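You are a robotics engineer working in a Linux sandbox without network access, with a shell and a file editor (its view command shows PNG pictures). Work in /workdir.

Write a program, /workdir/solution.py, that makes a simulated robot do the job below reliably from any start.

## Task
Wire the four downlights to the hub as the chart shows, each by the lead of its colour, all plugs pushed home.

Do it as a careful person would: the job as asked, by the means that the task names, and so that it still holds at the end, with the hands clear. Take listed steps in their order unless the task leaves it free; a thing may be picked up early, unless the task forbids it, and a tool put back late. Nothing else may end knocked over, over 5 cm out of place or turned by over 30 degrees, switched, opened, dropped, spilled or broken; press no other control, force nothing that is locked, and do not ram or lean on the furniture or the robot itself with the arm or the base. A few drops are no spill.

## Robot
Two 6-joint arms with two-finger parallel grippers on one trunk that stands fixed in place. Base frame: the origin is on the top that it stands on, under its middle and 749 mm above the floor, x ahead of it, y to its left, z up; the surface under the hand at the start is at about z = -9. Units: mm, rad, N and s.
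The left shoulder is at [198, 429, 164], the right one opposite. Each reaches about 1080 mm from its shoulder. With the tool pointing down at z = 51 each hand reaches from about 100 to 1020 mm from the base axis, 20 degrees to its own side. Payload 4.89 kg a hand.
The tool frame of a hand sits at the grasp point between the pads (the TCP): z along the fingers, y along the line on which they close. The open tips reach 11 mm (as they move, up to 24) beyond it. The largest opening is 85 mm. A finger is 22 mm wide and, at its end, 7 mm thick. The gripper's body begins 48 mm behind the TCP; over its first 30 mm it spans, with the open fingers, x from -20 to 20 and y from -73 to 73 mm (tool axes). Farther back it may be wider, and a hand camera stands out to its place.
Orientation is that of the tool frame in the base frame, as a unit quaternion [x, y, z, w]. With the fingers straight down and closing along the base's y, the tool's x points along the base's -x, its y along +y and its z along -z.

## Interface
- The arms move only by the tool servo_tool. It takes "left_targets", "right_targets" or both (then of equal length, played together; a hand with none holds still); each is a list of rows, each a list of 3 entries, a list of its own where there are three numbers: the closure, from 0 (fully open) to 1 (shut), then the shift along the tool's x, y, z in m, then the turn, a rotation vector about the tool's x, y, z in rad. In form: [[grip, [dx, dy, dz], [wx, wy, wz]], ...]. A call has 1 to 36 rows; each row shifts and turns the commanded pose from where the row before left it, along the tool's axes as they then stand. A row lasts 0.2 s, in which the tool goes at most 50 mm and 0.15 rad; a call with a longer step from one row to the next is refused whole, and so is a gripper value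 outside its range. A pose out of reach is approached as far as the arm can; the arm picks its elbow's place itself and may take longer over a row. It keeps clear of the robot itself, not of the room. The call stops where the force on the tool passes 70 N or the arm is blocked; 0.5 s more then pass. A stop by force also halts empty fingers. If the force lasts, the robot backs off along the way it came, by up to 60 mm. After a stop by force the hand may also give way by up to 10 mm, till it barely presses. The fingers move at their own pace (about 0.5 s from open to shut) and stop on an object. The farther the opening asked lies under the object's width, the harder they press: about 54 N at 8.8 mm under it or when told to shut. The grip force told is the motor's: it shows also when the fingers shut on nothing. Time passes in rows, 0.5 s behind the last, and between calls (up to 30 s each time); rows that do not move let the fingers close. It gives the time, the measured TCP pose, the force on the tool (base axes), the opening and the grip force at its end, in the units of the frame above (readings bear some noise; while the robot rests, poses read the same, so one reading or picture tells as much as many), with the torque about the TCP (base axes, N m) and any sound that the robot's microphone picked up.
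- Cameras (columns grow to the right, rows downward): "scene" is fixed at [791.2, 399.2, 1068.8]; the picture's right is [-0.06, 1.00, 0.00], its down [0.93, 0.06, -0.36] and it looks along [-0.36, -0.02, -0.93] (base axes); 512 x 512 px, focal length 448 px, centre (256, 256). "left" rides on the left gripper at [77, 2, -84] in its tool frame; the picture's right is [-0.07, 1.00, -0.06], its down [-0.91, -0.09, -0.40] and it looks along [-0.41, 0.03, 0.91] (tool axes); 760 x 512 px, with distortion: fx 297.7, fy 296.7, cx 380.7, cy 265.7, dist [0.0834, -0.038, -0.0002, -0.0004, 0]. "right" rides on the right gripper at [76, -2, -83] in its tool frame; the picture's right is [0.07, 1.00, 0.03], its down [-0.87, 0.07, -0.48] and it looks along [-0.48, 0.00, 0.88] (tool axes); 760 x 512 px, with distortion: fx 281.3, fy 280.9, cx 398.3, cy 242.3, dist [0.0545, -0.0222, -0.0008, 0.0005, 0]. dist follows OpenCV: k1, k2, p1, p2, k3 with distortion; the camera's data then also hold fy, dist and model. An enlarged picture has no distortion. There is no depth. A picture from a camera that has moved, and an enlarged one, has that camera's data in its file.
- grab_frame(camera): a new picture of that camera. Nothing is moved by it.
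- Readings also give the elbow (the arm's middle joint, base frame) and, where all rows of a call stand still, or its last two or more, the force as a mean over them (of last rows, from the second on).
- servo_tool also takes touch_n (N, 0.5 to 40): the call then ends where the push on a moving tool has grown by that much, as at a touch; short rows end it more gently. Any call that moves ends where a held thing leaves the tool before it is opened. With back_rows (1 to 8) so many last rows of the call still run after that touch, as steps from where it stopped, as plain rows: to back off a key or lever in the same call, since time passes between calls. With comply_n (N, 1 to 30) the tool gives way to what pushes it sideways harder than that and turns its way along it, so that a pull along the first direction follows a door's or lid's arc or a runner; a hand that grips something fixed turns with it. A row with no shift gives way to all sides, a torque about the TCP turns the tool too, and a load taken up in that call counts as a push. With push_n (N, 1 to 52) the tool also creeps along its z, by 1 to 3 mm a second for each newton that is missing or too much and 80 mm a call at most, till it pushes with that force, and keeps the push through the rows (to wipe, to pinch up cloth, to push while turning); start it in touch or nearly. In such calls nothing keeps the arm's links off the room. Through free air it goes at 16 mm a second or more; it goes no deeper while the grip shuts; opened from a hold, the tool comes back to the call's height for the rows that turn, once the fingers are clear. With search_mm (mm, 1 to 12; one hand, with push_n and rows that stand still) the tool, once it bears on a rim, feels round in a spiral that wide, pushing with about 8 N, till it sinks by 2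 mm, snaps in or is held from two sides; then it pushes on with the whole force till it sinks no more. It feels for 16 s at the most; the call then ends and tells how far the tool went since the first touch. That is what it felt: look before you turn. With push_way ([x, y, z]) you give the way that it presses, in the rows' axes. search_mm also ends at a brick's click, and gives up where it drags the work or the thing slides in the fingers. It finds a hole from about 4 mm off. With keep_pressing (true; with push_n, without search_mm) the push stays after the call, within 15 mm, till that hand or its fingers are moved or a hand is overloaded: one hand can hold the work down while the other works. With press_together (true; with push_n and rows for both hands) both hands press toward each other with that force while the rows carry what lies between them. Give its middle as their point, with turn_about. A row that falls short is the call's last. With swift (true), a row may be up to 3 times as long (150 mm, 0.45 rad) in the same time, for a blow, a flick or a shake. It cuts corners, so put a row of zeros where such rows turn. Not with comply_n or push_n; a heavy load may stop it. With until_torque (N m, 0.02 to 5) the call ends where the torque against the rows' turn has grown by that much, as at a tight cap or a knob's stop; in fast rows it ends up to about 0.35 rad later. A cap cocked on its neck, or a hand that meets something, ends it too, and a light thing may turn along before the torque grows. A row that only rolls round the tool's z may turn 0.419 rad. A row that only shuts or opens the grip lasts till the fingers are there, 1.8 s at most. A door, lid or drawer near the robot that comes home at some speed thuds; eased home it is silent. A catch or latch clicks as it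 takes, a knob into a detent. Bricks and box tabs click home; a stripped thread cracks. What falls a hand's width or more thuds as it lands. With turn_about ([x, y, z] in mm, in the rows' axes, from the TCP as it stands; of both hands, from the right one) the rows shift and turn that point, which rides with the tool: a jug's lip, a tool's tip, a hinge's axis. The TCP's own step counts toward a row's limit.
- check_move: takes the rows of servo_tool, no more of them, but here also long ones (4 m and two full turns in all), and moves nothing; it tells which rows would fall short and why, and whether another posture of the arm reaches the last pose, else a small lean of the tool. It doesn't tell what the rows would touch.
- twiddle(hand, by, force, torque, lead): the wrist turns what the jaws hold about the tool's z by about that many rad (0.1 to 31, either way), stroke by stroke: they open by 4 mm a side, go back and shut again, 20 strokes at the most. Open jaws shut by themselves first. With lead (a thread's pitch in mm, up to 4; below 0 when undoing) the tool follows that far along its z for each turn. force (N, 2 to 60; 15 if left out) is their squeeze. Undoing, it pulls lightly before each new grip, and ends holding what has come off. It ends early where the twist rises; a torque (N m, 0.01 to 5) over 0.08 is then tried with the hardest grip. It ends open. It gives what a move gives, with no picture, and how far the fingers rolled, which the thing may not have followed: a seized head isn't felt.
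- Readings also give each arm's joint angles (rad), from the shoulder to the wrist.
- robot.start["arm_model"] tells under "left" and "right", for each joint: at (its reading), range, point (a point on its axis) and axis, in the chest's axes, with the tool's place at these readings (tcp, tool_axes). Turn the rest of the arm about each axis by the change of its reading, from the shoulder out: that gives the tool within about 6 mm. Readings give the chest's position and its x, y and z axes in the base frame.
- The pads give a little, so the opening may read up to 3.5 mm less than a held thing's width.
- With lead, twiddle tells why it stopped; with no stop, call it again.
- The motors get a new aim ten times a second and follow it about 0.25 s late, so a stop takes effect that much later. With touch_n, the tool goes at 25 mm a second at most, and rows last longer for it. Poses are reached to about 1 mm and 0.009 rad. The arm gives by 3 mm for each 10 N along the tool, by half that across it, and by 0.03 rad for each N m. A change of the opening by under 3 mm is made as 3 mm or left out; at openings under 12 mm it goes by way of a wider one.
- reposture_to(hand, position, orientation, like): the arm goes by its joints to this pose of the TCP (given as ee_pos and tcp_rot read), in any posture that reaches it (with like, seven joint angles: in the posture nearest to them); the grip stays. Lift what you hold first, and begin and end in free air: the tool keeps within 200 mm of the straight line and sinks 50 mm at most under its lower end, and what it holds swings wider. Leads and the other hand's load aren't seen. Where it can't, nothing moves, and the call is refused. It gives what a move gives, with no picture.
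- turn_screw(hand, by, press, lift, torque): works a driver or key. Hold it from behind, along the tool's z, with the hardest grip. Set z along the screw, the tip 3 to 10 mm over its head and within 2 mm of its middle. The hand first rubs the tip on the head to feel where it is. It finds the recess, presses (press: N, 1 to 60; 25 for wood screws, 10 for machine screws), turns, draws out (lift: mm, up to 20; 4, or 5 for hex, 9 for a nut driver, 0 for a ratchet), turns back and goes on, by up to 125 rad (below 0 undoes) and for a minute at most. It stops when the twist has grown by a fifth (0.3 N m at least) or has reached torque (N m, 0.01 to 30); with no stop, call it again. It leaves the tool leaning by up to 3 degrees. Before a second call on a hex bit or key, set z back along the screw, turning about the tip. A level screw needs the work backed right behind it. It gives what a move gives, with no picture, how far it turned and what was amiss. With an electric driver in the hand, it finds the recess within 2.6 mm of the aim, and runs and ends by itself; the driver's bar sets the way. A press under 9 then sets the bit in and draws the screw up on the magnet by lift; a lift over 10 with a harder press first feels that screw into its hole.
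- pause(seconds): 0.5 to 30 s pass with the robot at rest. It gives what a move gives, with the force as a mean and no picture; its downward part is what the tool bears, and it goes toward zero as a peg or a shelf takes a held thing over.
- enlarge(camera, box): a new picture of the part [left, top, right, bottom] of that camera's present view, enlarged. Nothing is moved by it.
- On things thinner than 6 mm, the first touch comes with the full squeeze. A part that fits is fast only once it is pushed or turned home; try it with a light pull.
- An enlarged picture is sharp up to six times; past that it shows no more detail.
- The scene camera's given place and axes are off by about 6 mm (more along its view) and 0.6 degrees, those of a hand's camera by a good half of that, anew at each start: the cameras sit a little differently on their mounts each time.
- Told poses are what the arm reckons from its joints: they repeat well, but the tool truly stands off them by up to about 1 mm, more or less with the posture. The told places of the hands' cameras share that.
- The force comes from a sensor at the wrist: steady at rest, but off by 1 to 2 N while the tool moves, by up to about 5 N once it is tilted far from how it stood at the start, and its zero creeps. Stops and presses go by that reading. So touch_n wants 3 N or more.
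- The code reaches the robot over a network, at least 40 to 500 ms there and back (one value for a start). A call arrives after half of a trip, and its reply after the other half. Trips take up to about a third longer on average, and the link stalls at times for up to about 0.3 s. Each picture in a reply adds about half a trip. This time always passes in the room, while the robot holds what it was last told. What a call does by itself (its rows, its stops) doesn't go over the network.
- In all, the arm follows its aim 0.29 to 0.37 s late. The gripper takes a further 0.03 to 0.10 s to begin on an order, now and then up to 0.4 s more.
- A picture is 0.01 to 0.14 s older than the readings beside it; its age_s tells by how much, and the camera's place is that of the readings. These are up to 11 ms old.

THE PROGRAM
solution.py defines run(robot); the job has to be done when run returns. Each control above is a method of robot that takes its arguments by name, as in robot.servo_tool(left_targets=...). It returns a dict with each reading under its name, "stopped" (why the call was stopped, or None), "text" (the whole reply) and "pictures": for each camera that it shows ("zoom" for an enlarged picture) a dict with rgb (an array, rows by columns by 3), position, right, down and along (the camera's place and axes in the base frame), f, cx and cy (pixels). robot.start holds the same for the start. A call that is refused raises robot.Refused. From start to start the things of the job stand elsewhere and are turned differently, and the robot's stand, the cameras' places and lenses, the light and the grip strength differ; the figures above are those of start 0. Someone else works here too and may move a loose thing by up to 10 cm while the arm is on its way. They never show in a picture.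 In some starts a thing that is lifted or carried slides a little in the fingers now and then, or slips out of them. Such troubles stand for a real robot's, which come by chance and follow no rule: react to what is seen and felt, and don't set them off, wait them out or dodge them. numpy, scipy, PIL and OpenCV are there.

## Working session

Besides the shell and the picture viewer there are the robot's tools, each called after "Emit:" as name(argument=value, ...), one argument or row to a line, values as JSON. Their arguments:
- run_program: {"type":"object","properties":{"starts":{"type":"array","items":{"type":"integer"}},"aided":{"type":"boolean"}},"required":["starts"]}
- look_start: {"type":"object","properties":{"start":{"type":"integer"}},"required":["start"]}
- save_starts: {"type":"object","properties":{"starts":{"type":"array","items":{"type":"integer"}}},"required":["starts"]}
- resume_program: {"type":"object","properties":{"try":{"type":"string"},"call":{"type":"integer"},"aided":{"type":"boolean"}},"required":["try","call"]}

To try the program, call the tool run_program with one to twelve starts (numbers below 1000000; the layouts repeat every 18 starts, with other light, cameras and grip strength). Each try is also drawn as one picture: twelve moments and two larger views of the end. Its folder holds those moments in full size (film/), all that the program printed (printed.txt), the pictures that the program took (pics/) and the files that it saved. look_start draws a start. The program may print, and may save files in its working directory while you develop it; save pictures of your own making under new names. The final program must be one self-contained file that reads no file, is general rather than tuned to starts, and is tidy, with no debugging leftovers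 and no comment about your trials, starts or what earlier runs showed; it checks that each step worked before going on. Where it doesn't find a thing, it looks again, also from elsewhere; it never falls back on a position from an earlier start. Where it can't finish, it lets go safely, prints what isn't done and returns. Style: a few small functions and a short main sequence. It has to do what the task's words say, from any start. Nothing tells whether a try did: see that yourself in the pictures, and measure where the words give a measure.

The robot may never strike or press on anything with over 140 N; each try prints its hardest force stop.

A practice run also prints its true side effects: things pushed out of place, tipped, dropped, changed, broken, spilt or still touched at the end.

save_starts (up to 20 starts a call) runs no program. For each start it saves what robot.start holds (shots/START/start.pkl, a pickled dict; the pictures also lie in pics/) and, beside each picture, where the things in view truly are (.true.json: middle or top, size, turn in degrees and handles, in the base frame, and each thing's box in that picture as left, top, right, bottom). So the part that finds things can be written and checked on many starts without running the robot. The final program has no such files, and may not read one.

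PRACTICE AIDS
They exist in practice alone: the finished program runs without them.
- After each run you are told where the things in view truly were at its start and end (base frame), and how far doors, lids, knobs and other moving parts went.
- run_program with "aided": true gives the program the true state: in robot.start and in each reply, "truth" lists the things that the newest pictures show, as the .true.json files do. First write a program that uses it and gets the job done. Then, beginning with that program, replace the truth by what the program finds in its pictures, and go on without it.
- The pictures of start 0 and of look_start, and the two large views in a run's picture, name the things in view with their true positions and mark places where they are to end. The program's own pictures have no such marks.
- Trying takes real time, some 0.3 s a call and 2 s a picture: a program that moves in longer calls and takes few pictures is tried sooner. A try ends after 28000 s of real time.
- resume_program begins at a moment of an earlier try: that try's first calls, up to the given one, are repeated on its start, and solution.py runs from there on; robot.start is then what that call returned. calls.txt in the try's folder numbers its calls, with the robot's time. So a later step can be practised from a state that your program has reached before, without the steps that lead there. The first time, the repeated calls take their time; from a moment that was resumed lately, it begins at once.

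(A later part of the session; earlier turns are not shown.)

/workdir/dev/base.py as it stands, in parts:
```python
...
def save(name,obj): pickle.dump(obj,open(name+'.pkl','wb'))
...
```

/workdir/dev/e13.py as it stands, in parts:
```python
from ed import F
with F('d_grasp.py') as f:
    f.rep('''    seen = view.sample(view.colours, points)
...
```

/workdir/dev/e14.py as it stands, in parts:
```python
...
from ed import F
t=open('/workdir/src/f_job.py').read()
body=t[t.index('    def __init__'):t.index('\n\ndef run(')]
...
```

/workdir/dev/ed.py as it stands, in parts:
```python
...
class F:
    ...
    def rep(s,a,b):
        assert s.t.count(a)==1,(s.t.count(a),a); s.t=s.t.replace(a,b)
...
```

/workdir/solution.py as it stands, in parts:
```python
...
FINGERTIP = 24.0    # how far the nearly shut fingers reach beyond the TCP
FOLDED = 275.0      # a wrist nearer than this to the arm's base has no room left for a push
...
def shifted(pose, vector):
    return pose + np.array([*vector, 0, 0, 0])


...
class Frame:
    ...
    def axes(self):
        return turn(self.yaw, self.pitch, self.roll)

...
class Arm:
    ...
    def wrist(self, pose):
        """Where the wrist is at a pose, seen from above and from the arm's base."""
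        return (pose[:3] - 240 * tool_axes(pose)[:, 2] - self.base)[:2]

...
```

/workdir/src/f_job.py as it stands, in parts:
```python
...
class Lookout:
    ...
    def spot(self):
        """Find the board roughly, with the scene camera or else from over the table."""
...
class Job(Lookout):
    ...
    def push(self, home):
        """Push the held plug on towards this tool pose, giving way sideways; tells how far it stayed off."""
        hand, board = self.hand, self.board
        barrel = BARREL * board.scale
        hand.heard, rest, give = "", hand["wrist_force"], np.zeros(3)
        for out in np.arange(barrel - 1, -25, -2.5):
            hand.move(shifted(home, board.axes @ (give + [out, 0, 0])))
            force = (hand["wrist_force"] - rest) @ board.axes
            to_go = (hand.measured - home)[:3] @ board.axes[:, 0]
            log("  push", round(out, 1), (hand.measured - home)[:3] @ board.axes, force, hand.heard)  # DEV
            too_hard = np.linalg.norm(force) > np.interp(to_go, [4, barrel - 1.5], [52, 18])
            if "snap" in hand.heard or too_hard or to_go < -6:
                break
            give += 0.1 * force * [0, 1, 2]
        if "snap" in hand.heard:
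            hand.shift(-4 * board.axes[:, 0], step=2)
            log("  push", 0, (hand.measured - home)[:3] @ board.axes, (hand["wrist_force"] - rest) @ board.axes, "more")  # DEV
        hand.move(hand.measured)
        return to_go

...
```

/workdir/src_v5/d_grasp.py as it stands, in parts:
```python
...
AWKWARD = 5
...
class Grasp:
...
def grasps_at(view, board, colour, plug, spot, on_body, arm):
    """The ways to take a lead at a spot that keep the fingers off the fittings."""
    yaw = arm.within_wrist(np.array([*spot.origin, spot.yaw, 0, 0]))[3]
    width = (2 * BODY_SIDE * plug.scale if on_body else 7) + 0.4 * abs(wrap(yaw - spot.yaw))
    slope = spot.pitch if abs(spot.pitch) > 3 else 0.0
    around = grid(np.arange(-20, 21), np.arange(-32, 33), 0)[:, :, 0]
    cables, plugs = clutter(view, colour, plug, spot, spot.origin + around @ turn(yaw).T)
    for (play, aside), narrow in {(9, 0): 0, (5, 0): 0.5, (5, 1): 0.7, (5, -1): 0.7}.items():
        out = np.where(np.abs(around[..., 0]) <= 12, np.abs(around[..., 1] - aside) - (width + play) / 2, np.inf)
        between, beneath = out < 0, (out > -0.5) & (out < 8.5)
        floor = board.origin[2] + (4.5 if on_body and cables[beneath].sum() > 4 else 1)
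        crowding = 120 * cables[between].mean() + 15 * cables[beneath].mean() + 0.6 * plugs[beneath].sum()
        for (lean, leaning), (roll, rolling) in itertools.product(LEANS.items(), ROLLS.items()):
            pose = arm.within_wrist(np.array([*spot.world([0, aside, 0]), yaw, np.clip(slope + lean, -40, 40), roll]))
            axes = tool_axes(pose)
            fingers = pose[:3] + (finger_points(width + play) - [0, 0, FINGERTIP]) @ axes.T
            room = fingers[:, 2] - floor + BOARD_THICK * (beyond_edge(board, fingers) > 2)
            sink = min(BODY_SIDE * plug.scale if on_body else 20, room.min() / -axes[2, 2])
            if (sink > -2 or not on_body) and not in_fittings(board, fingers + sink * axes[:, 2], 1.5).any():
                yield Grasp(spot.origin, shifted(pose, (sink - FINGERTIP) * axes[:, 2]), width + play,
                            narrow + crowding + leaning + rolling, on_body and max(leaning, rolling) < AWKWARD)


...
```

```bash
cd /workdir && export PYTHONPATH=dev:$PYTHONPATH && cp -r src src_v6 && python - <<'E'
from ed import F
with F('d_grasp.py') as f:
    f.rep("""                yield Grasp(spot.origin, shifted(pose, (sink - FINGERTIP) * axes[:, 2]), width + play,
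                            narrow + crowding + leaning + rolling, on_body and max(leaning, rolling) < AWKWARD)
""","""                cramped = max(0, FOLDED - 15 - np.linalg.norm(arm.wrist(pose))) / 2
                yield Grasp(spot.origin, shifted(pose, (sink - FINGERTIP) * axes[:, 2]), width + play,
                            narrow + crowding + leaning + rolling + cramped,
                            on_body and max(leaning, rolling) < AWKWARD)
""")
with F('f_job.py') as f:
    f.rep("np.interp(to_go, [4, barrel - 1.5], [52, 18])","np.interp(to_go, [4, barrel - 2, barrel - 1], [52, 32, 18])")
E
cat dev/final.sh; sh dev/final.sh; wc -l solution.py; sed -n 44,395p solution.py
```

```text
cd /workdir; cat src/*.py | grep -v '# DEV' > solution.py; python -m py_compile solution.py && wc -l solution.py; grep -n "log" solution.py; awk 'length>120' solution.py
1020 solution.py
441:    bulky = cv2.morphologyEx(seen, cv2.MORPH_OPEN, cv2.getStructuringElement(cv2.MORPH_ELLIPSE, (7, 7)))
1020 solution.py
class Failed(Exception):
    """A step did not work out."""


# ---------------------------------------------------------------- geometry

def turn(yaw, pitch=0.0, roll=0.0):
    """Axes turned by yaw, then nose down by pitch, then rolled."""
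    return Rotation.from_euler("ZYX", [yaw, pitch, roll], degrees=True).as_matrix()


def tool_axes(pose):
    """Tool axes of a pose [x, y, z, yaw, pitch, roll]; upright means fingers down."""
    return turn(*pose[3:]) * [1, -1, -1]


def shifted(pose, vector):
    return pose + np.array([*vector, 0, 0, 0])


def wrap(angle):
    return (angle + 180) % 360 - 180


def heading(vector):
    return np.degrees(np.arctan2(vector[1], vector[0]))


def grid(xs, ys, zs):
    return np.stack(np.meshgrid(xs, ys, zs, indexing="ij"), -1).astype(float)


@dataclass
class Frame:
    """Place, turn and scale of a thing."""
    origin: np.ndarray
    yaw: float
    scale: float = 1.0
    pitch: float = 0.0
    roll: float = 0.0

    @property
    def axes(self):
        return turn(self.yaw, self.pitch, self.roll)

    def world(self, points):
        return self.origin + self.scale * np.asarray(points, float) @ self.axes.T

    def local(self, points):
        return (points - self.origin) @ self.axes / self.scale


class View:
    """An undistorted picture; mount_error is the camera's shift (mm) and turn (rad)."""

    def __init__(self, picture, mount_error=np.zeros(6), white=np.ones(3), vivid=VIVID):
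        self.picture = picture
        told = np.column_stack([picture[k] for k in ("right", "down", "along")])
        self.position = picture["position"] + told @ mount_error[:3]
        self.axes = told @ Rotation.from_rotvec(mount_error[3:]).as_matrix()
        self.f = picture["f"]
        self.centre = np.array([picture["cx"], picture["cy"]]) - 0.5
        self.white, self.vivid = white, vivid

    @cached_property
    def rgb(self):
        return (self.picture["rgb"] / self.white).astype(np.float32)

    @cached_property
    def vividness(self):
        """How vivid each of COLOURS is in each pixel."""
        r, g, b = cv2.split(cv2.GaussianBlur(self.rgb, (0, 0), 0.7))
        top = np.maximum(np.maximum(r, g), b) + 8
        return np.dstack([b - (r + g) / 2, np.minimum(r, 1.2 * g) - 1.3 * b,
                          r - np.maximum(g, b), g - np.maximum(r, b)]) / top[..., None]

    @cached_property
    def colours(self):
        """How much each pixel has each of COLOURS, from 0 to 1."""
        return np.clip(0.5 + (self.vividness - self.vivid) / 0.18, 0, 1)

    def project(self, points):
        ahead = (np.asarray(points, float) - self.position) @ self.axes
        return self.centre + self.f * ahead[..., :2] / np.maximum(ahead[..., 2:], 1.0)

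    def sample(self, image, points):
        """The image at a 2-D array of world points; 0 outside the picture."""
        return cv2.remap(image, self.project(points).astype(np.float32), None, cv2.INTER_LINEAR)

    def slide(self, points, z):
        """The points moved along their lines of sight to height z."""
        rays = points - self.position
        return self.position + rays * (z - self.position[2]) / rays[..., 2:]


def peaks(score, window, least):
    """Indices of the local maxima above least, best first."""
    found = np.argwhere((score == ndimage.maximum_filter(score, window)) & (score > least))
    return found[np.argsort(-score[tuple(found.T)])]


# ---------------------------------------------------------------- the board

def paint_lamp(radius):
    """Rough colours of a lamp at these distances from its middle."""
    shades = np.float32([[210, 200, 130], [90, 80, 70], [210, 210, 210], [80, 70, 60]])
    return shades[np.searchsorted([LENS_R, BEZEL_R, RIM_R], radius)]


def board_likeness(view, board):
    """How well the picture matches the lamps, and the boxes and hub before them, at this place."""
    points = grid(np.arange(-156, -30, 2), np.arange(-244, 245, 2), HUB_TOP)[:, :, 0]
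    model = paint_lamp(np.linalg.norm(points[:, :, None] - LAMPS, axis=-1).min(-1))
    x, y = points[..., 0], points[..., 1]
    for (back, left, right), shade in [(HUB, 70)] + [(box, 180) for box in BOXES]:
        model[(x > back) & (x < FACE_X) & (y > left) & (y < right)] = shade
    seen = view.sample(view.rgb, board.world(points))
    front = x[:, 0] > BOXES[0][0]
    pairs = [(seen[~front], model[~front]), (cv2.blur(seen[front], (13, 13)), cv2.blur(model[front], (13, 13)))]
    return np.mean([cv2.matchTemplate(a, b, cv2.TM_CCOEFF_NORMED) for a, b in pairs])


def beyond_edge(board, points):
    """How far the points lie outside the board's outline."""
    return (np.abs(board.local(points)[..., :2]) - BOARD_HALF).max(-1)


def in_fittings(board, points, margin=0.0):
    """Which points lie in the hub, a connector box or the row of lamps."""
    x, y, z = np.moveaxis(board.local(points), -1, 0)
    inside = (x < LAMPS[0, 0] + RIM_R + margin) & (np.abs(y) < BOARD_HALF[1] + margin)
    for _, left, right in [HUB] + BOXES:
        inside |= (x < FACE_X + margin) & (y > left - margin) & (y < right + margin)
    return inside & (z < HUB_TOP + margin)


def spot_board(view, top=5.0):
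    """The board's rough place from pairs of lamp-like spots, or None."""
    points = grid(np.arange(-100, 1100, 2), np.arange(-700, 1000, 2), top + LAMPS[0, 2])[:, :, 0]
    seen = view.sample(view.rgb, points)
    radius = np.hypot(*np.mgrid[-44:45:2, -44:45:2])
    score = np.max([cv2.matchTemplate(seen, cv2.blur(paint_lamp(radius / s), (2, 2)), cv2.TM_CCOEFF_NORMED)
                    for s in (0.92, 1.0, 1.08, 1.16, 1.24)], axis=0)
    spots = [points[i + 22, j + 22] for i, j in peaks(score, 15, 0.4)[:8]]
    boards = []
    for (p, q), (a, b) in itertools.product(itertools.permutations(spots, 2), itertools.combinations(LAMPS, 2)):
        board = Frame(p, heading(q - p) - 90, np.linalg.norm(q - p) / np.linalg.norm(b - a))
        if 0.85 < board.scale < 1.3:
            boards.append(Frame(board.world(-a), board.yaw, board.scale))
    best = max(boards, key=lambda board: board_likeness(view, board), default=None)
    return best if best and board_likeness(view, best) > 0.5 else None


def lens_centre(view, guess, scale):
    """The middle of the lamp's lens near guess (at guess's height), or None."""
    span = np.arange(-64, 65.0)
    points = guess + scale * grid(span, span, 0)[:, :, 0]
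    model = paint_lamp(np.hypot(*np.mgrid[-28:29, -28:29]))
    score = cv2.matchTemplate(view.sample(view.rgb, points), model, cv2.TM_CCOEFF_NORMED)
    i, j = np.unravel_index(score.argmax(), score.shape)
    centre, radius = points[i + 28, j + 28], scale * LENS_R
    spokes = np.array([turn(angle)[:, 0] for angle in range(0, 360, 4)])
    for reach in (4.5, 3, 2):
        radii = radius + np.arange(-reach, reach, 0.1)
        profile = view.sample(view.rgb, centre + spokes[:, None] * radii[:, None])
        change = np.linalg.norm(ndimage.gaussian_filter1d(profile, 5, axis=1, order=1), axis=-1)
        edge = spokes[:, :2] * radii[change.argmax(1), None]
        fit = least_squares(lambda c: np.linalg.norm(edge - c[:2], axis=1) - c[2],
                            [0, 0, radius], loss="cauchy", f_scale=0.1 * reach)
        centre, radius = centre + [*fit.x[:2], 0], fit.x[2]
    is_round = np.mean(np.abs(fit.fun) < 0.5) > 0.7 and abs(radius / scale - LENS_R) < 3.5
    return centre if is_round and score.max() > 0.3 else None


def see_lamps(view, board):
    """The lamps found near where board puts them, as {index: pixel}."""
    centres = [lens_centre(view, lamp, board.scale) for lamp in board.world(LAMPS)]
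    return {i: view.project(c) for i, c in enumerate(centres) if c is not None}


def adjust(board, sightings, hub_top):
    """Board and camera mount error that fit the lamp sightings and the felt hub top."""
    def unpack(x):
        return Frame(np.array([x[0], x[1], hub_top - HUB_TOP * x[3]]), x[2], x[3]), x[4:]

    def misses(x):
        frame, error = unpack(x)
        out = [0.3 * error / [3, 3, 7, 0.007, 0.007, 0.007]]
        for picture, lamps in sightings:
            view = View(picture, error)
            out += [(view.project(frame.world(LAMPS[i])) - pixel) * 200 / view.f for i, pixel in lamps.items()]
        return np.concatenate(out)

    start = [*board.origin[:2], board.yaw, board.scale, *np.zeros(6)]
    fit = least_squares(misses, start, loss="soft_l1", f_scale=0.5, x_scale="jac")
    counts = Counter(i for _, lamps in sightings for i in lamps)
    if min(counts[i] for i in range(len(LAMPS))) < 2 or np.mean(np.abs(fit.fun) > 1.5) > 0.06:
        raise Failed("the views of the board don't agree")
    return unpack(fit.x)


def rim_colour(view, board):
    """The colour cast of the lamps' white rims."""
    around = 31 * np.array([turn(angle)[:, 0] for angle in range(0, 360, 5)])
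    seen = view.sample(view.rgb, board.world(LAMPS[:, None] + around)).reshape(-1, 3)
    seen = seen[seen.min(1) > 0]
    seen = seen[seen.max(1) <= max(245, np.percentile(seen.max(1), 10))]
    return np.median(seen / seen.mean(1, keepdims=True), axis=0)


def vivid_against_board(view, board):
    """From which vividness on each colour stands out from the board's own."""
    points = board.world(grid(np.arange(0, 140, 3), np.arange(-220, 220, 3), 0)[:, :, 0])
    return np.maximum(VIVID, 0.2 + np.median(view.sample(view.vividness, points), axis=(0, 1)))


# ---------------------------------------------------------------- the chart

def chart_colours(view):
    """The colour that the chart gives each socket, or None.

    A line just under the chart's terminals crosses all eight wire ends in the sockets' order.
    """
    strength = view.vividness / [0.2, 0.29, 0.28, 0.13]
    labels = np.uint8((strength.argmax(-1) + 1) * (strength.max(-1) > 1))
    height, width = labels.shape
    votes = Counter()
    for angle in range(-40, 41):
        turned = cv2.getRotationMatrix2D((width / 2, height / 2), angle, 1)
        for row in cv2.warpAffine(labels, turned, (width, height), flags=cv2.INTER_NEAREST):
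            starts = 1 + np.flatnonzero((row[1:] > 0) & (row[:-1] == 0))
            for i in range(len(starts) - 7):
                ends, gaps = row[starts[i:i + 8]].tolist(), np.diff(starts[i:i + 8])
                if len(set(ends[2:6])) == len(set(ends[:2] + ends[6:])) == 4 and gaps.max() < 4 * gaps.min():
                    votes[tuple(ends)] += 1
    for ends, count in votes.most_common(1):
        if count >= max(15, 0.8 * votes.total()):
            return {socket: COLOURS[end - 1] for socket, end in zip(SOCKET_Y, ends)}
    return None


# ---------------------------------------------------------------- the plugs

def rings(*sections):
    """Points round a plug's axis, for each (x, radius)."""
    return np.array([turn(0, 0, angle) @ [x, radius, 0] for angle in range(0, 360, 30) for x, radius in sections])


def rounded_box(half, radius):
    ways = grid([0, 1], [0, 1], [0, 1]).reshape(-1, 3)[1:]
    corner = np.array(half) + radius * (ways / np.linalg.norm(ways, axis=1)[:, None] - 1)
    return (grid([-1, 1], [-1, 1], [-1, 1]).reshape(-1, 1, 3) * corner).reshape(-1, 3)


COLOURED_PARTS = (rounded_box([BODY_HALF, BODY_SIDE, BODY_SIDE], 1.6),
                  rings((3 - BODY_HALF, 4.4), (-BODY_HALF - SLEEVE, 2.5)))
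# What a fit leaves out: the barrel, the cable and, of a held plug, what the fingers shade or mirror.
BARREL_ZONE = rings((BODY_HALF, 2.7), (BODY_HALF + BARREL, 2.7))
CABLE_ZONE = rings((-BODY_HALF - SLEEVE - 2, 2), (-45, 12))
FINGER_ZONE = grid([-9, 8], [-20, 20], BODY_SIDE).reshape(-1, 3)


def outside_outline(view, plug, pixels, parts=COLOURED_PARTS):
    """How far each pixel lies outside the outline of a plug's convex parts, in mm."""
    distances = []
    for part in parts:
        corners = view.project(plug.world(part))
        hull = corners[cv2.convexHull(corners.astype(np.float32), returnPoints=False)[:, 0]]
        normals = (np.roll(hull, -1, axis=0) - hull)[:, ::-1] * [1, -1]
        normals /= np.linalg.norm(normals, axis=1)[:, None] + 1e-9
        distances.append((normals @ pixels.T - (normals * hull).sum(1)[:, None]).max(0))
    return np.min(distances, axis=0) * abs((plug.origin - view.position) @ view.axes[:, 2]) / view.f


def evidence(view, board, colour, points):
    """At each point: how much of the colour shows, and how far the view there is unhindered."""
    seen = view.sample(view.colours, points)
    own = seen[..., COLOURS.index(colour)]
    free = np.clip(1 + own - seen.sum(-1), 0, 1) * view.sample(view.rgb, points).any(-1)
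    for height in (20, 35, HUB_TOP - 0.1):
        z = board.world([0, 0, height])[2]
        free[in_fittings(board, view.slide(points, z)) & (z > points[..., 2])] = 0
    return own, np.maximum(ndimage.minimum_filter(free, 3), ndimage.minimum_filter(own, 3))


def find_plugs(view, board, colour, points):
    """Plugs of a colour on a level 1 mm grid of points, as (plug, score), best first."""
    own, free = evidence(view, board, colour, points)
    vote = np.pad((2 * own - 1) * free, 45)
    offsets = grid(np.arange(-34, 35), np.arange(-34, 35), 0)[:, :, 0] / board.scale
    stencils = []
    for angle in range(0, 360, 10):
        x, y, _ = np.moveaxis(offsets @ turn(angle), -1, 0)
        body = (np.abs(x) < BODY_HALF) & (np.abs(y) < BODY_SIDE)
        tail = (x < -BODY_HALF - 3) & (x > -31) & (np.abs(y) < 1.8)
        nose = (x > BODY_HALF + 3) & (x < BODY_HALF + 10) & (np.abs(y) < BODY_SIDE)
        flanks = (x < BODY_HALF) & (x > -28) & (np.abs(y) < 12) & (np.abs(y) > np.where(x < -16, 5, 8))
        stencils.append(np.float32(sum(weight * part / part.sum() for weight, part in
                                       ((0.5, body), (0.15, tail), (-0.15, nose), (-0.2, flanks)))))
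    found = []
    for i, j in peaks(cv2.GaussianBlur(own, (0, 0), 4.5), 21, 0.4)[:6]:
        scores = np.array([cv2.matchTemplate(vote[i:i + 91, j:j + 91], s, cv2.TM_CCORR) for s in stencils])
        k, di, dj = np.unravel_index(scores.argmax(), scores.shape)
        rows, columns = points[1, 0] - points[0, 0], points[0, 1] - points[0, 0]
        place = points[i, j] + (di - 11) * rows + (dj - 11) * columns
        found.append((Frame(place, heading(rows) + 10 * k, board.scale), scores.max()))
    found.sort(key=lambda item: -item[1])
    return [(plug, score) for n, (plug, score) in enumerate(found) if score > 0.4
            and all(np.linalg.norm(plug.origin - better.origin) > 11 for better, _ in found[:n])]


def outline_evidence(view, board, colour, plug, ignore):
    """Pixels on and round a plug, how much of its colour each shows, and how much each counts.

    Where the colour runs on well past the outline, a cable hides the edge.
    """
    span = np.arange(-40, 40, 0.5)
    points = plug.origin + grid(span, span, 0)[:, :, 0]
    own, free = evidence(view, board, colour, points)
    pixels = view.project(points).reshape(-1, 2)
    outside = outside_outline(view, plug, pixels).reshape(own.shape)
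    free[ndimage.binary_dilation((own > 0.5) & (outside > 2), iterations=6) & (outside > -0.3)] = 0
    near = (outside.ravel() < 4) & (outside_outline(view, plug, pixels, (BARREL_ZONE, CABLE_ZONE, *ignore)) > 1)
    return pixels[near], cv2.GaussianBlur(own, (0, 0), 1).ravel()[near], ndimage.minimum_filter(free, 3).ravel()[near]


def fit_plug(views, board, colour, guess, slack=(10, 10, 10, 20, 15, 10), ignore=()):
    """The plug near guess whose outline best fits the views, and the share that doesn't fit.

    slack is how far guess may be off: along its x, y, z and in yaw, pitch, roll.
    """
    def moved(x):
        return Frame(guess.origin + guess.axes @ x[:3], guess.yaw + x[3], guess.scale,
                     guess.pitch + x[4], guess.roll + x[5])

    def cover(x):
        return ndtr(-np.concatenate([outside_outline(v, moved(x), p) for v, p in zip(views, pixels)]) / 0.55)

    change = np.zeros(6)
    for _ in range(4):
        pixels, own, free = zip(*(outline_evidence(view, board, colour, moved(change), ignore) for view in views))
        own, free = np.concatenate(own), np.concatenate(free)
        change = least_squares(lambda x: np.append(free * (cover(x - 100) - own), 2 * (x - 100) / slack),
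                               change + 100, diff_step=1e-4, method="lm", ftol=1e-3, max_nfev=100).x - 100
    covered = free * cover(change)
    return moved(change), 1 - np.minimum(covered, own).sum() / (covered.sum() + 1)


# ---------------------------------------------------------------- grasps

# What it costs to lean the hand ahead and aside; from AWKWARD on, a grasp only serves to shift a plug.
LEANS = {0: 0, -15: 1.5, -30: 5, 15: 5}
```

Emit:
run_program(
  starts=[5418,5437,5456,5475,5494,5513,5532,5551,5570,5589,5608,5627],
)

```text
start 5418: the program ran to its end; ended at 446 s after 252 calls; force stops 0; side effects: none; picture: runs/022_start5418/film.png
truly, at the start (base frame, mm): blue lead middle [519.0, 339.0, 5.0]; blue plug middle [656.0, 216.0, 9.0], turned -5.0 degrees; blue plug middle [362.0, 432.0, 9.0], turned 167.0 degrees; yellow lead middle [544.0, 409.0, 5.0]; yellow plug middle [681.0, 290.0, 9.0], turned -52.0 degrees; yellow plug middle [418.0, 544.0, 9.0], turned -112.0 degrees; red lead middle [574.0, 416.0, 4.0]; red plug middle [654.0, 267.0, 10.0], turned 103.0 degrees; red plug middle [434.0, 460.0, 9.0], turned 174.0 degrees; green lead middle [472.0, 343.0, 5.0]; green plug middle [604.0, 217.0, 9.0], turned 155.0 degrees; green plug middle [341.0, 471.0, 9.0], turned -129.0 degrees; wiring chart middle [325.0, 11.0, 122.0], turned 138.0 degrees; downlight board middle [463.0, 307.0, 22.0], turned 136.0 degrees
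truly, at the end (base frame, mm): blue lead middle [534.0, 310.0, 21.0]; blue plug middle [535.0, 204.0, 29.0], turned -44.0 degrees; blue plug middle [486.0, 252.0, 29.0], turned -61.0 degrees; yellow lead middle [561.0, 286.0, 24.0]; yellow plug middle [592.0, 149.0, 29.0], turned -42.0 degrees; yellow plug middle [460.0, 276.0, 29.0], turned -37.0 degrees; red lead middle [441.0, 404.0, 25.0]; red plug middle [434.0, 302.0, 28.0], turned -44.0 degrees; red plug middle [301.0, 430.0, 29.0], turned 135.0 degrees; green lead middle [453.0, 368.0, 17.0]; green plug middle [408.0, 327.0, 29.0], turned -26.0 degrees; green plug middle [359.0, 374.0, 29.0], turned -44.0 degrees; downlight board middle [464.0, 307.0, 22.0], turned 136.0 degrees; wiring chart middle [325.0, 11.0, 122.0], turned 138.0 degrees
All eight plugs are home.

start 5437: the program ran to its end; ended at 450 s after 264 calls; force stops 0; side effects: none; picture: runs/022_start5437/film.png
truly, at the start (base frame, mm): blue lead middle [553.0, 334.0, 8.0]; blue plug middle [674.0, 191.0, 11.0], turned -8.0 degrees; blue plug middle [411.0, 444.0, 11.0], turned 28.0 degrees; yellow lead middle [550.0, 353.0, 11.0]; yellow plug middle [695.0, 277.0, 11.0], turned 7.0 degrees; yellow plug middle [466.0, 513.0, 11.0], turned 68.0 degrees; red lead middle [560.0, 349.0, 8.0]; red plug middle [704.0, 249.0, 11.0], turned 30.0 degrees; red plug middle [430.0, 484.0, 11.0], turned -32.0 degrees; green lead middle [481.0, 349.0, 8.0]; green plug middle [565.0, 195.0, 11.0], turned -98.0 degrees; green plug middle [314.0, 413.0, 11.0], turned 29.0 degrees; wiring chart middle [272.0, 10.0, 120.0], turned 130.0 degrees; downlight board middle [467.0, 290.0, 26.0], turned 134.0 degrees
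truly, at the end (base frame, mm): blue lead middle [538.0, 289.0, 23.0]; blue plug middle [542.0, 172.0, 34.0], turned 135.0 degrees; blue plug middle [489.0, 227.0, 34.0], turned 53.0 degrees; yellow lead middle [556.0, 253.0, 31.0]; yellow plug middle [604.0, 108.0, 34.0], turned 134.0 degrees; yellow plug middle [462.0, 256.0, 34.0], turned 58.0 degrees; red lead middle [434.0, 382.0, 29.0]; red plug middle [434.0, 285.0, 35.0], turned 15.0 degrees; red plug middle [291.0, 434.0, 34.0], turned -47.0 degrees; green lead middle [467.0, 372.0, 19.0]; green plug middle [406.0, 314.0, 34.0], turned -42.0 degrees; green plug middle [353.0, 369.0, 34.0], turned 133.0 degrees; downlight board middle [467.0, 290.0, 26.0], turned 134.0 degrees
All eight plugs are home.

start 5456: the program ran to its end; ended at 561 s after 285 calls; force stops 0; side effects: none; picture: runs/022_start5456/film.png
truly, at the start (base frame, mm): blue lead middle [583.0, 295.0, 10.0]; blue plug middle [681.0, 132.0, 11.0], turned -176.0 degrees; blue plug middle [500.0, 447.0, 11.0], turned 72.0 degrees; yellow lead middle [610.0, 389.0, 9.0]; yellow plug middle [747.0, 255.0, 11.0], turned -25.0 degrees; yellow plug middle [487.0, 538.0, 11.0], turned -66.0 degrees; red lead middle [608.0, 347.0, 8.0]; red plug middle [734.0, 213.0, 11.0], turned 42.0 degrees; red plug middle [487.0, 496.0, 11.0], turned -37.0 degrees; green lead middle [521.0, 292.0, 8.0]; green plug middle [669.0, 178.0, 11.0], turned -58.0 degrees; green plug middle [421.0, 427.0, 11.0], turned -149.0 degrees; downlight board middle [524.0, 282.0, 26.0], turned 132.0 degrees
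truly, at the end (base frame, mm): blue lead middle [582.0, 258.0, 23.0]; blue plug middle [596.0, 163.0, 34.0], turned -48.0 degrees; blue plug middle [546.0, 219.0, 34.0], turned -62.0 degrees; yellow lead middle [625.0, 244.0, 20.0]; yellow plug middle [656.0, 97.0, 34.0], turned 134.0 degrees; yellow plug middle [518.0, 249.0, 33.0], turned 102.0 degrees; red lead middle [496.0, 375.0, 23.0]; red plug middle [491.0, 278.0, 34.0], turned -40.0 degrees; red plug middle [354.0, 430.0, 34.0], turned -50.0 degrees; green lead middle [519.0, 361.0, 22.0]; green plug middle [464.0, 309.0, 34.0], turned -29.0 degrees; green plug middle [413.0, 365.0, 33.0], turned -131.0 degrees; downlight board middle [525.0, 282.0, 26.0], turned 132.0 degrees
Trying again: the blue plug has to be taken anew
Trying again: the blue plug has to be taken anew
All eight plugs are home.

start 5475: the program ran to its end; ended at 440 s after 250 calls; force stops 0; side effects: none; picture: runs/022_start5475/film.png
truly, at the start (base frame, mm): blue lead middle [550.0, 322.0, 14.0]; blue plug middle [691.0, 222.0, 17.0], turned 115.0 degrees; blue plug middle [394.0, 392.0, 17.0], turned 170.0 degrees; yellow lead middle [560.0, 404.0, 14.0]; yellow plug middle [698.0, 296.0, 17.0], turned 99.0 degrees; yellow plug middle [436.0, 539.0, 17.0], turned 156.0 degrees; red lead middle [576.0, 341.0, 14.0]; red plug middle [730.0, 230.0, 17.0], turned 104.0 degrees; red plug middle [435.0, 464.0, 17.0], turned 177.0 degrees; green lead middle [503.0, 330.0, 14.0]; green plug middle [618.0, 188.0, 17.0], turned 165.0 degrees; green plug middle [367.0, 452.0, 17.0], turned 157.0 degrees; wiring chart middle [307.0, 47.0, 130.0], turned 148.0 degrees; downlight board middle [503.0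, 286.0, 32.0], turned 139.0 degrees
truly, at the end (base frame, mm): blue lead middle [575.0, 291.0, 23.0]; blue plug middle [583.0, 182.0, 39.0], turned -41.0 degrees; blue plug middle [529.0, 230.0, 39.0], turned -24.0 degrees; yellow lead middle [603.0, 263.0, 31.0]; yellow plug middle [645.0, 127.0, 39.0], turned -40.0 degrees; yellow plug middle [501.0, 255.0, 39.0], turned -22.0 degrees; red lead middle [471.0, 376.0, 30.0]; red plug middle [473.0, 280.0, 39.0], turned -6.0 degrees; red plug middle [328.0, 407.0, 39.0], turned -42.0 degrees; green lead middle [494.0, 357.0, 24.0]; green plug middle [444.0, 305.0, 39.0], turned -37.0 degrees; green plug middle [391.0, 351.0, 39.0], turned -41.0 degrees; downlight board middle [504.0, 286.0, 32.0], turned 139.0 degrees
All eight plugs are home.

start 5494: the program ran to its end; ended at 461 s after 279 calls; force stops 0; side effects: none; picture: runs/022_start5494/film.png
truly, at the start (base frame, mm): blue lead middle [495.0, 324.0, 13.0]; blue plug middle [637.0, 232.0, 15.0], turned 117.0 degrees; blue plug middle [345.0, 388.0, 15.0], turned -168.0 degrees; yellow lead middle [545.0, 394.0, 12.0]; yellow plug middle [685.0, 293.0, 15.0], turned 168.0 degrees; yellow plug middle [415.0, 512.0, 15.0], turned -175.0 degrees; red lead middle [543.0, 359.0, 12.0]; red plug middle [666.0, 245.0, 15.0], turned 79.0 degrees; red plug middle [405.0, 447.0, 15.0], turned -162.0 degrees; green lead middle [479.0, 306.0, 12.0]; green plug middle [619.0, 208.0, 15.0], turned -161.0 degrees; green plug middle [360.0, 434.0, 15.0], turned 157.0 degrees; wiring chart middle [269.0, 56.0, 122.0], turned 139.0 degrees; downlight board middle [475.0, 285.0, 28.0], turned 140.0 degrees
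truly, at the end (base frame, mm): blue lead middle [523.0, 279.0, 25.0]; blue plug middle [551.0, 190.0, 34.0], turned -108.0 degrees; blue plug middle [501.0, 232.0, 35.0], turned -62.0 degrees; yellow lead middle [577.0, 275.0, 23.0]; yellow plug middle [611.0, 140.0, 35.0], turned -69.0 degrees; yellow plug middle [474.0, 255.0, 34.0], turned 53.0 degrees; red lead middle [442.0, 373.0, 21.0]; red plug middle [447.0, 277.0, 35.0], turned -9.0 degrees; red plug middle [309.0, 392.0, 35.0], turned -51.0 degrees; green lead middle [459.0, 327.0, 27.0]; green plug middle [419.0, 300.0, 35.0], turned -25.0 degrees; green plug middle [369.0, 342.0, 35.0], turned -40.0 degrees; downlight board middle [475.0, 284.0, 28.0], turned 140.0 degrees
All eight plugs are home.

start 5513: the program ran to its end; ended at 456 s after 251 calls; force stops 0; side effects: none; picture: runs/022_start5513/film.png
truly, at the start (base frame, mm): blue lead middle [532.0, 276.0, 15.0]; blue plug middle [637.0, 146.0, 18.0], turned 117.0 degrees; blue plug middle [427.0, 397.0, 18.0], turned -145.0 degrees; yellow lead middle [564.0, 333.0, 15.0]; yellow plug middle [684.0, 197.0, 18.0], turned 115.0 degrees; yellow plug middle [460.0, 488.0, 18.0], turned 112.0 degrees; red lead middle [561.0, 308.0, 15.0]; red plug middle [646.0, 173.0, 18.0], turned 63.0 degrees; red plug middle [449.0, 451.0, 18.0], turned 136.0 degrees; green lead middle [496.0, 267.0, 15.0]; green plug middle [573.0, 103.0, 18.0], turned 126.0 degrees; green plug middle [361.0, 383.0, 18.0], turned 103.0 degrees; downlight board middle [472.0, 241.0, 32.0], turned 127.0 degrees
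truly, at the end (base frame, mm): blue lead middle [544.0, 235.0, 28.0]; blue plug middle [530.0, 125.0, 39.0], turned -125.0 degrees; blue plug middle [487.0, 181.0, 40.0], turned -72.0 degrees; yellow lead middle [566.0, 205.0, 35.0]; yellow plug middle [580.0, 60.0, 39.0], turned -69.0 degrees; yellow plug middle [464.0, 212.0, 39.0], turned -30.0 degrees; red lead middle [464.0, 337.0, 36.0]; red plug middle [442.0, 241.0, 39.0], turned -52.0 degrees; red plug middle [326.0, 393.0, 39.0], turned -54.0 degrees; green lead middle [487.0, 325.0, 30.0]; green plug middle [419.0, 271.0, 39.0], turned 140.0 degrees; green plug middle [376.0, 327.0, 39.0], turned 128.0 degrees; downlight board middle [473.0, 242.0, 32.0], turned 127.0 degrees; wiring chart middle [298.0, 2.0, 123.0], turned 132.0 degrees
All eight plugs are home.

start 5532: the program ran to its end; ended at 565 s after 278 calls; force stops 0; side effects: none; picture: runs/022_start5532/film.png
truly, at the start (base frame, mm): blue lead middle [611.0, 402.0, 9.0]; blue plug middle [757.0, 275.0, 12.0], turned -40.0 degrees; blue plug middle [459.0, 523.0, 12.0], turned -24.0 degrees; yellow lead middle [606.0, 472.0, 12.0]; yellow plug middle [771.0, 381.0, 12.0], turned -173.0 degrees; yellow plug middle [481.0, 610.0, 12.0], turned -117.0 degrees; red lead middle [631.0, 444.0, 9.0]; red plug middle [752.0, 318.0, 12.0], turned -141.0 degrees; red plug middle [475.0, 547.0, 12.0], turned -75.0 degrees; green lead middle [577.0, 429.0, 12.0]; green plug middle [668.0, 295.0, 12.0], turned -167.0 degrees; green plug middle [412.0, 484.0, 12.0], turned -146.0 degrees; wiring chart middle [410.0, 55.0, 116.0], turned 137.0 degrees; downlight board middle [543.0, 354.0, 27.0], turned 140.0 degrees
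truly, at the end (base frame, mm): blue lead middle [626.0, 362.0, 27.0]; blue plug middle [631.0, 246.0, 35.0], turned -100.0 degrees; blue plug middle [572.0, 295.0, 35.0], turned -121.0 degrees; yellow lead middle [648.0, 334.0, 38.0]; yellow plug middle [698.0, 190.0, 35.0], turned -42.0 degrees; yellow plug middle [542.0, 321.0, 35.0], turned 127.0 degrees; red lead middle [505.0, 444.0, 37.0]; red plug middle [512.0, 346.0, 35.0], turned 123.0 degrees; red plug middle [354.0, 477.0, 35.0], turned 140.0 degrees; green lead middle [534.0, 425.0, 27.0]; green plug middle [480.0, 372.0, 35.0], turned -86.0 degrees; green plug middle [422.0, 420.0, 35.0], turned -180.0 degrees; downlight board middle [544.0, 354.0, 27.0], turned 140.0 degrees; wiring chart middle [410.0, 55.0, 116.0], turned 137.0 degrees
All eight plugs are home.

start 5551: the program ran to its end; ended at 480 s after 255 calls; force stops 0; side effects: none; picture: runs/022_start5551/film.png
truly, at the start (base frame, mm): blue lead middle [535.0, 280.0, 6.0]; blue plug middle [676.0, 160.0, 9.0], turned 99.0 degrees; blue plug middle [410.0, 411.0, 9.0], turned -175.0 degrees; yellow lead middle [555.0, 363.0, 6.0]; yellow plug middle [680.0, 243.0, 9.0], turned 148.0 degrees; yellow plug middle [432.0, 487.0, 9.0], turned 132.0 degrees; red lead middle [541.0, 308.0, 6.0]; red plug middle [684.0, 195.0, 9.0], turned 147.0 degrees; red plug middle [418.0, 443.0, 9.0], turned 154.0 degrees; green lead middle [476.0, 289.0, 6.0]; green plug middle [557.0, 139.0, 9.0], turned 52.0 degrees; green plug middle [327.0, 392.0, 9.0], turned 129.0 degrees; wiring chart middle [242.0, 53.0, 123.0], turned 126.0 degrees; downlight board middle [469.0, 259.0, 23.0], turned 135.0 degrees
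truly, at the end (base frame, mm): blue lead middle [553.0, 254.0, 22.0]; blue plug middle [541.0, 153.0, 30.0], turned -137.0 degrees; blue plug middle [492.0, 203.0, 31.0], turned -98.0 degrees; yellow lead middle [569.0, 236.0, 23.0]; yellow plug middle [598.0, 96.0, 30.0], turned -52.0 degrees; yellow plug middle [465.0, 229.0, 30.0], turned 5.0 degrees; red lead middle [438.0, 383.0, 19.0]; red plug middle [439.0, 255.0, 30.0], turned 14.0 degrees; red plug middle [306.0, 387.0, 30.0], turned -41.0 degrees; green lead middle [473.0, 341.0, 23.0]; green plug middle [414.0, 280.0, 30.0], turned -51.0 degrees; green plug middle [364.0, 330.0, 30.0], turned 136.0 degrees; downlight board middle [470.0, 259.0, 23.0], turned 135.0 degrees
All eight plugs are home.

start 5570: the program ran to its end; ended at 566 s after 283 calls; force stops 0; side effects: none; picture: runs/022_start5570/film.png
truly, at the start (base frame, mm): blue lead middle [536.0, 408.0, 16.0]; blue plug middle [680.0, 282.0, 18.0], turned -46.0 degrees; blue plug middle [368.0, 490.0, 18.0], turned -148.0 degrees; yellow lead middle [561.0, 477.0, 16.0]; yellow plug middle [709.0, 358.0, 18.0], turned 15.0 degrees; yellow plug middle [425.0, 612.0, 18.0], turned -28.0 degrees; red lead middle [531.0, 434.0, 18.0]; red plug middle [687.0, 336.0, 18.0], turned 111.0 degrees; red plug middle [420.0, 585.0, 18.0], turned -176.0 degrees; green lead middle [491.0, 411.0, 15.0]; green plug middle [592.0, 312.0, 18.0], turned 96.0 degrees; green plug middle [378.0, 551.0, 18.0], turned -104.0 degrees; wiring chart middle [226.0, 91.0, 132.0], turned 166.0 degrees; downlight board middle [476.0, 378.0, 33.0], turned 136.0 degrees
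truly, at the end (base frame, mm): blue lead middle [591.0, 373.0, 28.0]; blue plug middle [552.0, 269.0, 40.0], turned -141.0 degrees; blue plug middle [500.0, 319.0, 40.0], turned -34.0 degrees; yellow lead middle [603.0, 348.0, 32.0]; yellow plug middle [613.0, 211.0, 40.0], turned 137.0 degrees; yellow plug middle [473.0, 345.0, 40.0], turned 99.0 degrees; red lead middle [445.0, 492.0, 31.0]; red plug middle [445.0, 372.0, 40.0], turned -43.0 degrees; red plug middle [305.0, 507.0, 41.0], turned 136.0 degrees; green lead middle [474.0, 459.0, 24.0]; green plug middle [417.0, 399.0, 40.0], turned -38.0 degrees; green plug middle [366.0, 448.0, 40.0], turned -55.0 degrees; downlight board middle [477.0, 377.0, 33.0], turned 136.0 degrees
Trying again: the red plug has slipped in the fingers
All eight plugs are home.

start 5589: the program ran to its end; ended at 484 s after 267 calls; force stops 0; side effects: none; picture: runs/022_start5589/film.png
truly, at the start (base frame, mm): blue lead middle [548.0, 366.0, 11.0]; blue plug middle [680.0, 223.0, 13.0], turned -54.0 degrees; blue plug middle [405.0, 496.0, 13.0], turned -34.0 degrees; yellow lead middle [558.0, 433.0, 11.0]; yellow plug middle [665.0, 273.0, 13.0], turned -150.0 degrees; yellow plug middle [429.0, 576.0, 13.0], turned -32.0 degrees; red lead middle [572.0, 430.0, 13.0]; red plug middle [701.0, 297.0, 13.0], turned -8.0 degrees; red plug middle [429.0, 527.0, 13.0], turned 150.0 degrees; green lead middle [479.0, 336.0, 11.0]; green plug middle [599.0, 213.0, 13.0], turned -79.0 degrees; green plug middle [317.0, 437.0, 13.0], turned -39.0 degrees; wiring chart middle [251.0, 64.0, 122.0], turned 149.0 degrees; downlight board middle [472.0, 319.0, 29.0], turned 136.0 degrees
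truly, at the end (base frame, mm): blue lead middle [597.0, 295.0, 25.0]; blue plug middle [552.0, 204.0, 36.0], turned 135.0 degrees; blue plug middle [497.0, 257.0, 36.0], turned 145.0 degrees; yellow lead middle [598.0, 285.0, 22.0]; yellow plug middle [615.0, 143.0, 36.0], turned -179.0 degrees; red lead middle [430.0, 451.0, 29.0]; red plug middle [292.0, 455.0, 36.0], turned -47.0 degrees; green lead middle [455.0, 442.0, 23.0]; green plug middle [410.0, 341.0, 36.0], turned -148.0 degrees; green plug middle [356.0, 394.0, 36.0], turned -178.0 degrees; downlight board middle [472.0, 319.0, 29.0], turned 136.0 degrees
All eight plugs are home.

start 5608: the program ran to its end; ended at 492 s after 269 calls; force stops 0; side effects: none; picture: runs/022_start5608/film.png
truly, at the start (base frame, mm): blue lead middle [616.0, 351.0, 18.0]; blue plug middle [766.0, 238.0, 19.0], turned 147.0 degrees; blue plug middle [513.0, 502.0, 19.0], turned 163.0 degrees; yellow lead middle [643.0, 446.0, 19.0]; yellow plug middle [775.0, 329.0, 19.0], turned 15.0 degrees; yellow plug middle [546.0, 609.0, 19.0], turned -71.0 degrees; red lead middle [667.0, 390.0, 16.0]; red plug middle [793.0, 268.0, 19.0], turned 42.0 degrees; red plug middle [538.0, 511.0, 19.0], turned -6.0 degrees; green lead middle [581.0, 396.0, 16.0]; green plug middle [670.0, 254.0, 19.0], turned -96.0 degrees; green plug middle [476.0, 531.0, 19.0], turned -116.0 degrees; wiring chart middle [296.0, 141.0, 126.0], turned 123.0 degrees; downlight board middle [568.0, 351.0, 34.0], turned 131.0 degrees
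truly, at the end (base frame, mm): blue lead middle [652.0, 346.0, 27.0]; blue plug middle [636.0, 233.0, 41.0], turned -112.0 degrees; blue plug middle [587.0, 289.0, 41.0], turned -49.0 degrees; yellow lead middle [660.0, 314.0, 32.0]; yellow plug middle [693.0, 167.0, 41.0], turned 132.0 degrees; yellow plug middle [561.0, 319.0, 41.0], turned 99.0 degrees; red lead middle [543.0, 445.0, 33.0]; red plug middle [535.0, 349.0, 42.0], turned -21.0 degrees; green lead middle [568.0, 424.0, 34.0]; green plug middle [509.0, 379.0, 42.0], turned -36.0 degrees; green plug middle [461.0, 435.0, 41.0], turned 131.0 degrees; downlight board middle [568.0, 351.0, 34.0], turned 131.0 degrees
Trying again: the blue plug has to be taken anew
All eight plugs are home.

start 5627: the program ran to its end; ended at 437 s after 250 calls; force stops 0; side effects: none; picture: runs/022_start5627/film.png
truly, at the start (base frame, mm): blue lead middle [532.0, 394.0, 11.0]; blue plug middle [660.0, 269.0, 14.0], turned 129.0 degrees; blue plug middle [415.0, 529.0, 14.0], turned 88.0 degrees; yellow lead middle [550.0, 469.0, 13.0]; yellow plug middle [675.0, 355.0, 14.0], turned 150.0 degrees; yellow plug middle [439.0, 601.0, 14.0], turned 53.0 degrees; red lead middle [558.0, 443.0, 12.0]; red plug middle [671.0, 322.0, 16.0], turned 127.0 degrees; red plug middle [432.0, 560.0, 14.0], turned 173.0 degrees; green lead middle [489.0, 390.0, 11.0]; green plug middle [623.0, 280.0, 14.0], turned 173.0 degrees; green plug middle [362.0, 514.0, 14.0], turned 159.0 degrees; wiring chart middle [350.0, 57.0, 121.0], turned 137.0 degrees; downlight board middle [484.0, 368.0, 27.0], turned 136.0 degrees
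truly, at the end (base frame, mm): blue lead middle [529.0, 356.0, 26.0]; blue plug middle [554.0, 269.0, 34.0], turned -44.0 degrees; blue plug middle [506.0, 315.0, 34.0], turned -62.0 degrees; yellow lead middle [583.0, 352.0, 23.0]; yellow plug middle [611.0, 214.0, 34.0], turned 138.0 degrees; yellow plug middle [481.0, 339.0, 33.0], turned 32.0 degrees; red lead middle [463.0, 459.0, 24.0]; red plug middle [455.0, 364.0, 34.0], turned -17.0 degrees; red plug middle [325.0, 489.0, 34.0], turned 135.0 degrees; green lead middle [483.0, 431.0, 24.0]; green plug middle [429.0, 389.0, 34.0], turned -12.0 degrees; green plug middle [381.0, 435.0, 34.0], turned -43.0 degrees; downlight board middle [485.0, 369.0, 27.0], turned 136.0 degrees
All eight plugs are home.
```

```bash
cd /workdir && ls runs/022_start5418 runs/022_start5418/film; ls runs/022_start5418/pics | tail -8; python -c "
from PIL import Image
print(Image.open('runs/022_start5418/film.png').size)
import glob
for f in sorted(glob.glob('runs/022_start5418/film/*.png')): print(f, Image.open(f).size)
for f in sorted(glob.glob('runs/022_start5418/pics/*.png'))[-5:]: print(f, Image.open(f).size)"
```

```text
runs/022_start5418:
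calls.txt
film
film.png
pics
printed.txt
solution.py

runs/022_start5418/film:
00_0s.png
01_19s.png
02_48s.png
03_75s.png
04_92s.png
05_129s.png
06_152s.png
07_202s.png
08_250s.png
09_299s.png
10_378s.png
11_446s.png
279_zoom.json
279_zoom.png
281_zoom.json
281_zoom.png
283_zoom.json
283_zoom.png
285_zoom.json
285_zoom.png
(1280, 1000)
runs/022_start5418/film/00_0s.png (640, 400)
runs/022_start5418/film/01_19s.png (640, 400)
runs/022_start5418/film/02_48s.png (640, 400)
runs/022_start5418/film/03_75s.png (640, 400)
runs/022_start5418/film/04_92s.png (640, 400)
runs/022_start5418/film/05_129s.png (640, 400)
runs/022_start5418/film/06_152s.png (640, 400)
runs/022_start5418/film/07_202s.png (640, 400)
runs/022_start5418/film/08_250s.png (640, 400)
runs/022_start5418/film/09_299s.png (640, 400)
runs/022_start5418/film/10_378s.png (640, 400)
runs/022_start5418/film/11_446s.png (640, 400)
runs/022_start5418/pics/260_zoom.png (760, 511)
runs/022_start5418/pics/279_zoom.png (760, 511)
runs/022_start5418/pics/281_zoom.png (760, 511)
runs/022_start5418/pics/283_zoom.png (760, 511)
runs/022_start5418/pics/285_zoom.png (760, 511)
```

View /workdir/runs/022_start5589/film.png

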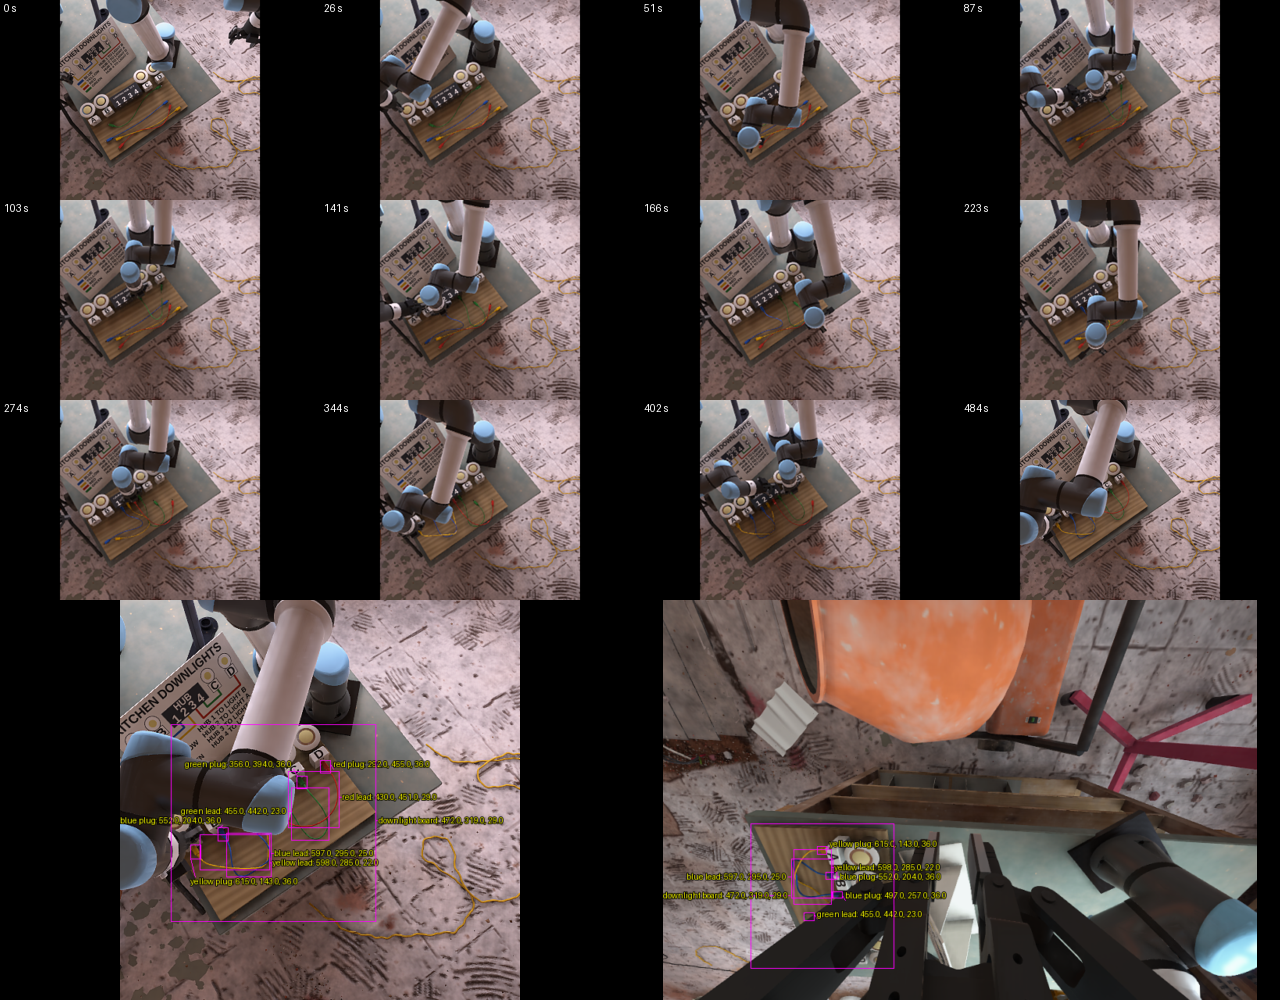

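```bash
cd /workdir && cat > dev/ends.py <<'E'
import glob,sys
from PIL import Image,ImageDraw
runs=sorted(glob.glob(f'runs/{sys.argv[1]}_*'))
for part in range(0,len(runs),6):
    W,H=400,269
    m=Image.new('RGB',(4*W,6*H))
    for i,r in enumerate(runs[part:part+6]):
        p=sorted(glob.glob(r+'/pics/*_zoom.png'))[-4:]
        for j,f in enumerate([p[0],p[3],p[2],p[1]]):
            im=Image.open(f).convert('RGB'); im.thumbnail((W,H)); m.paste(im,(j*W,i*H))
        ImageDraw.Draw(m).text((4,i*H+4),r[5:],fill='white')
    m.save(f'v/ends{part//6}.png')
E
python dev/ends.py 022
```

```text
(no output)
```

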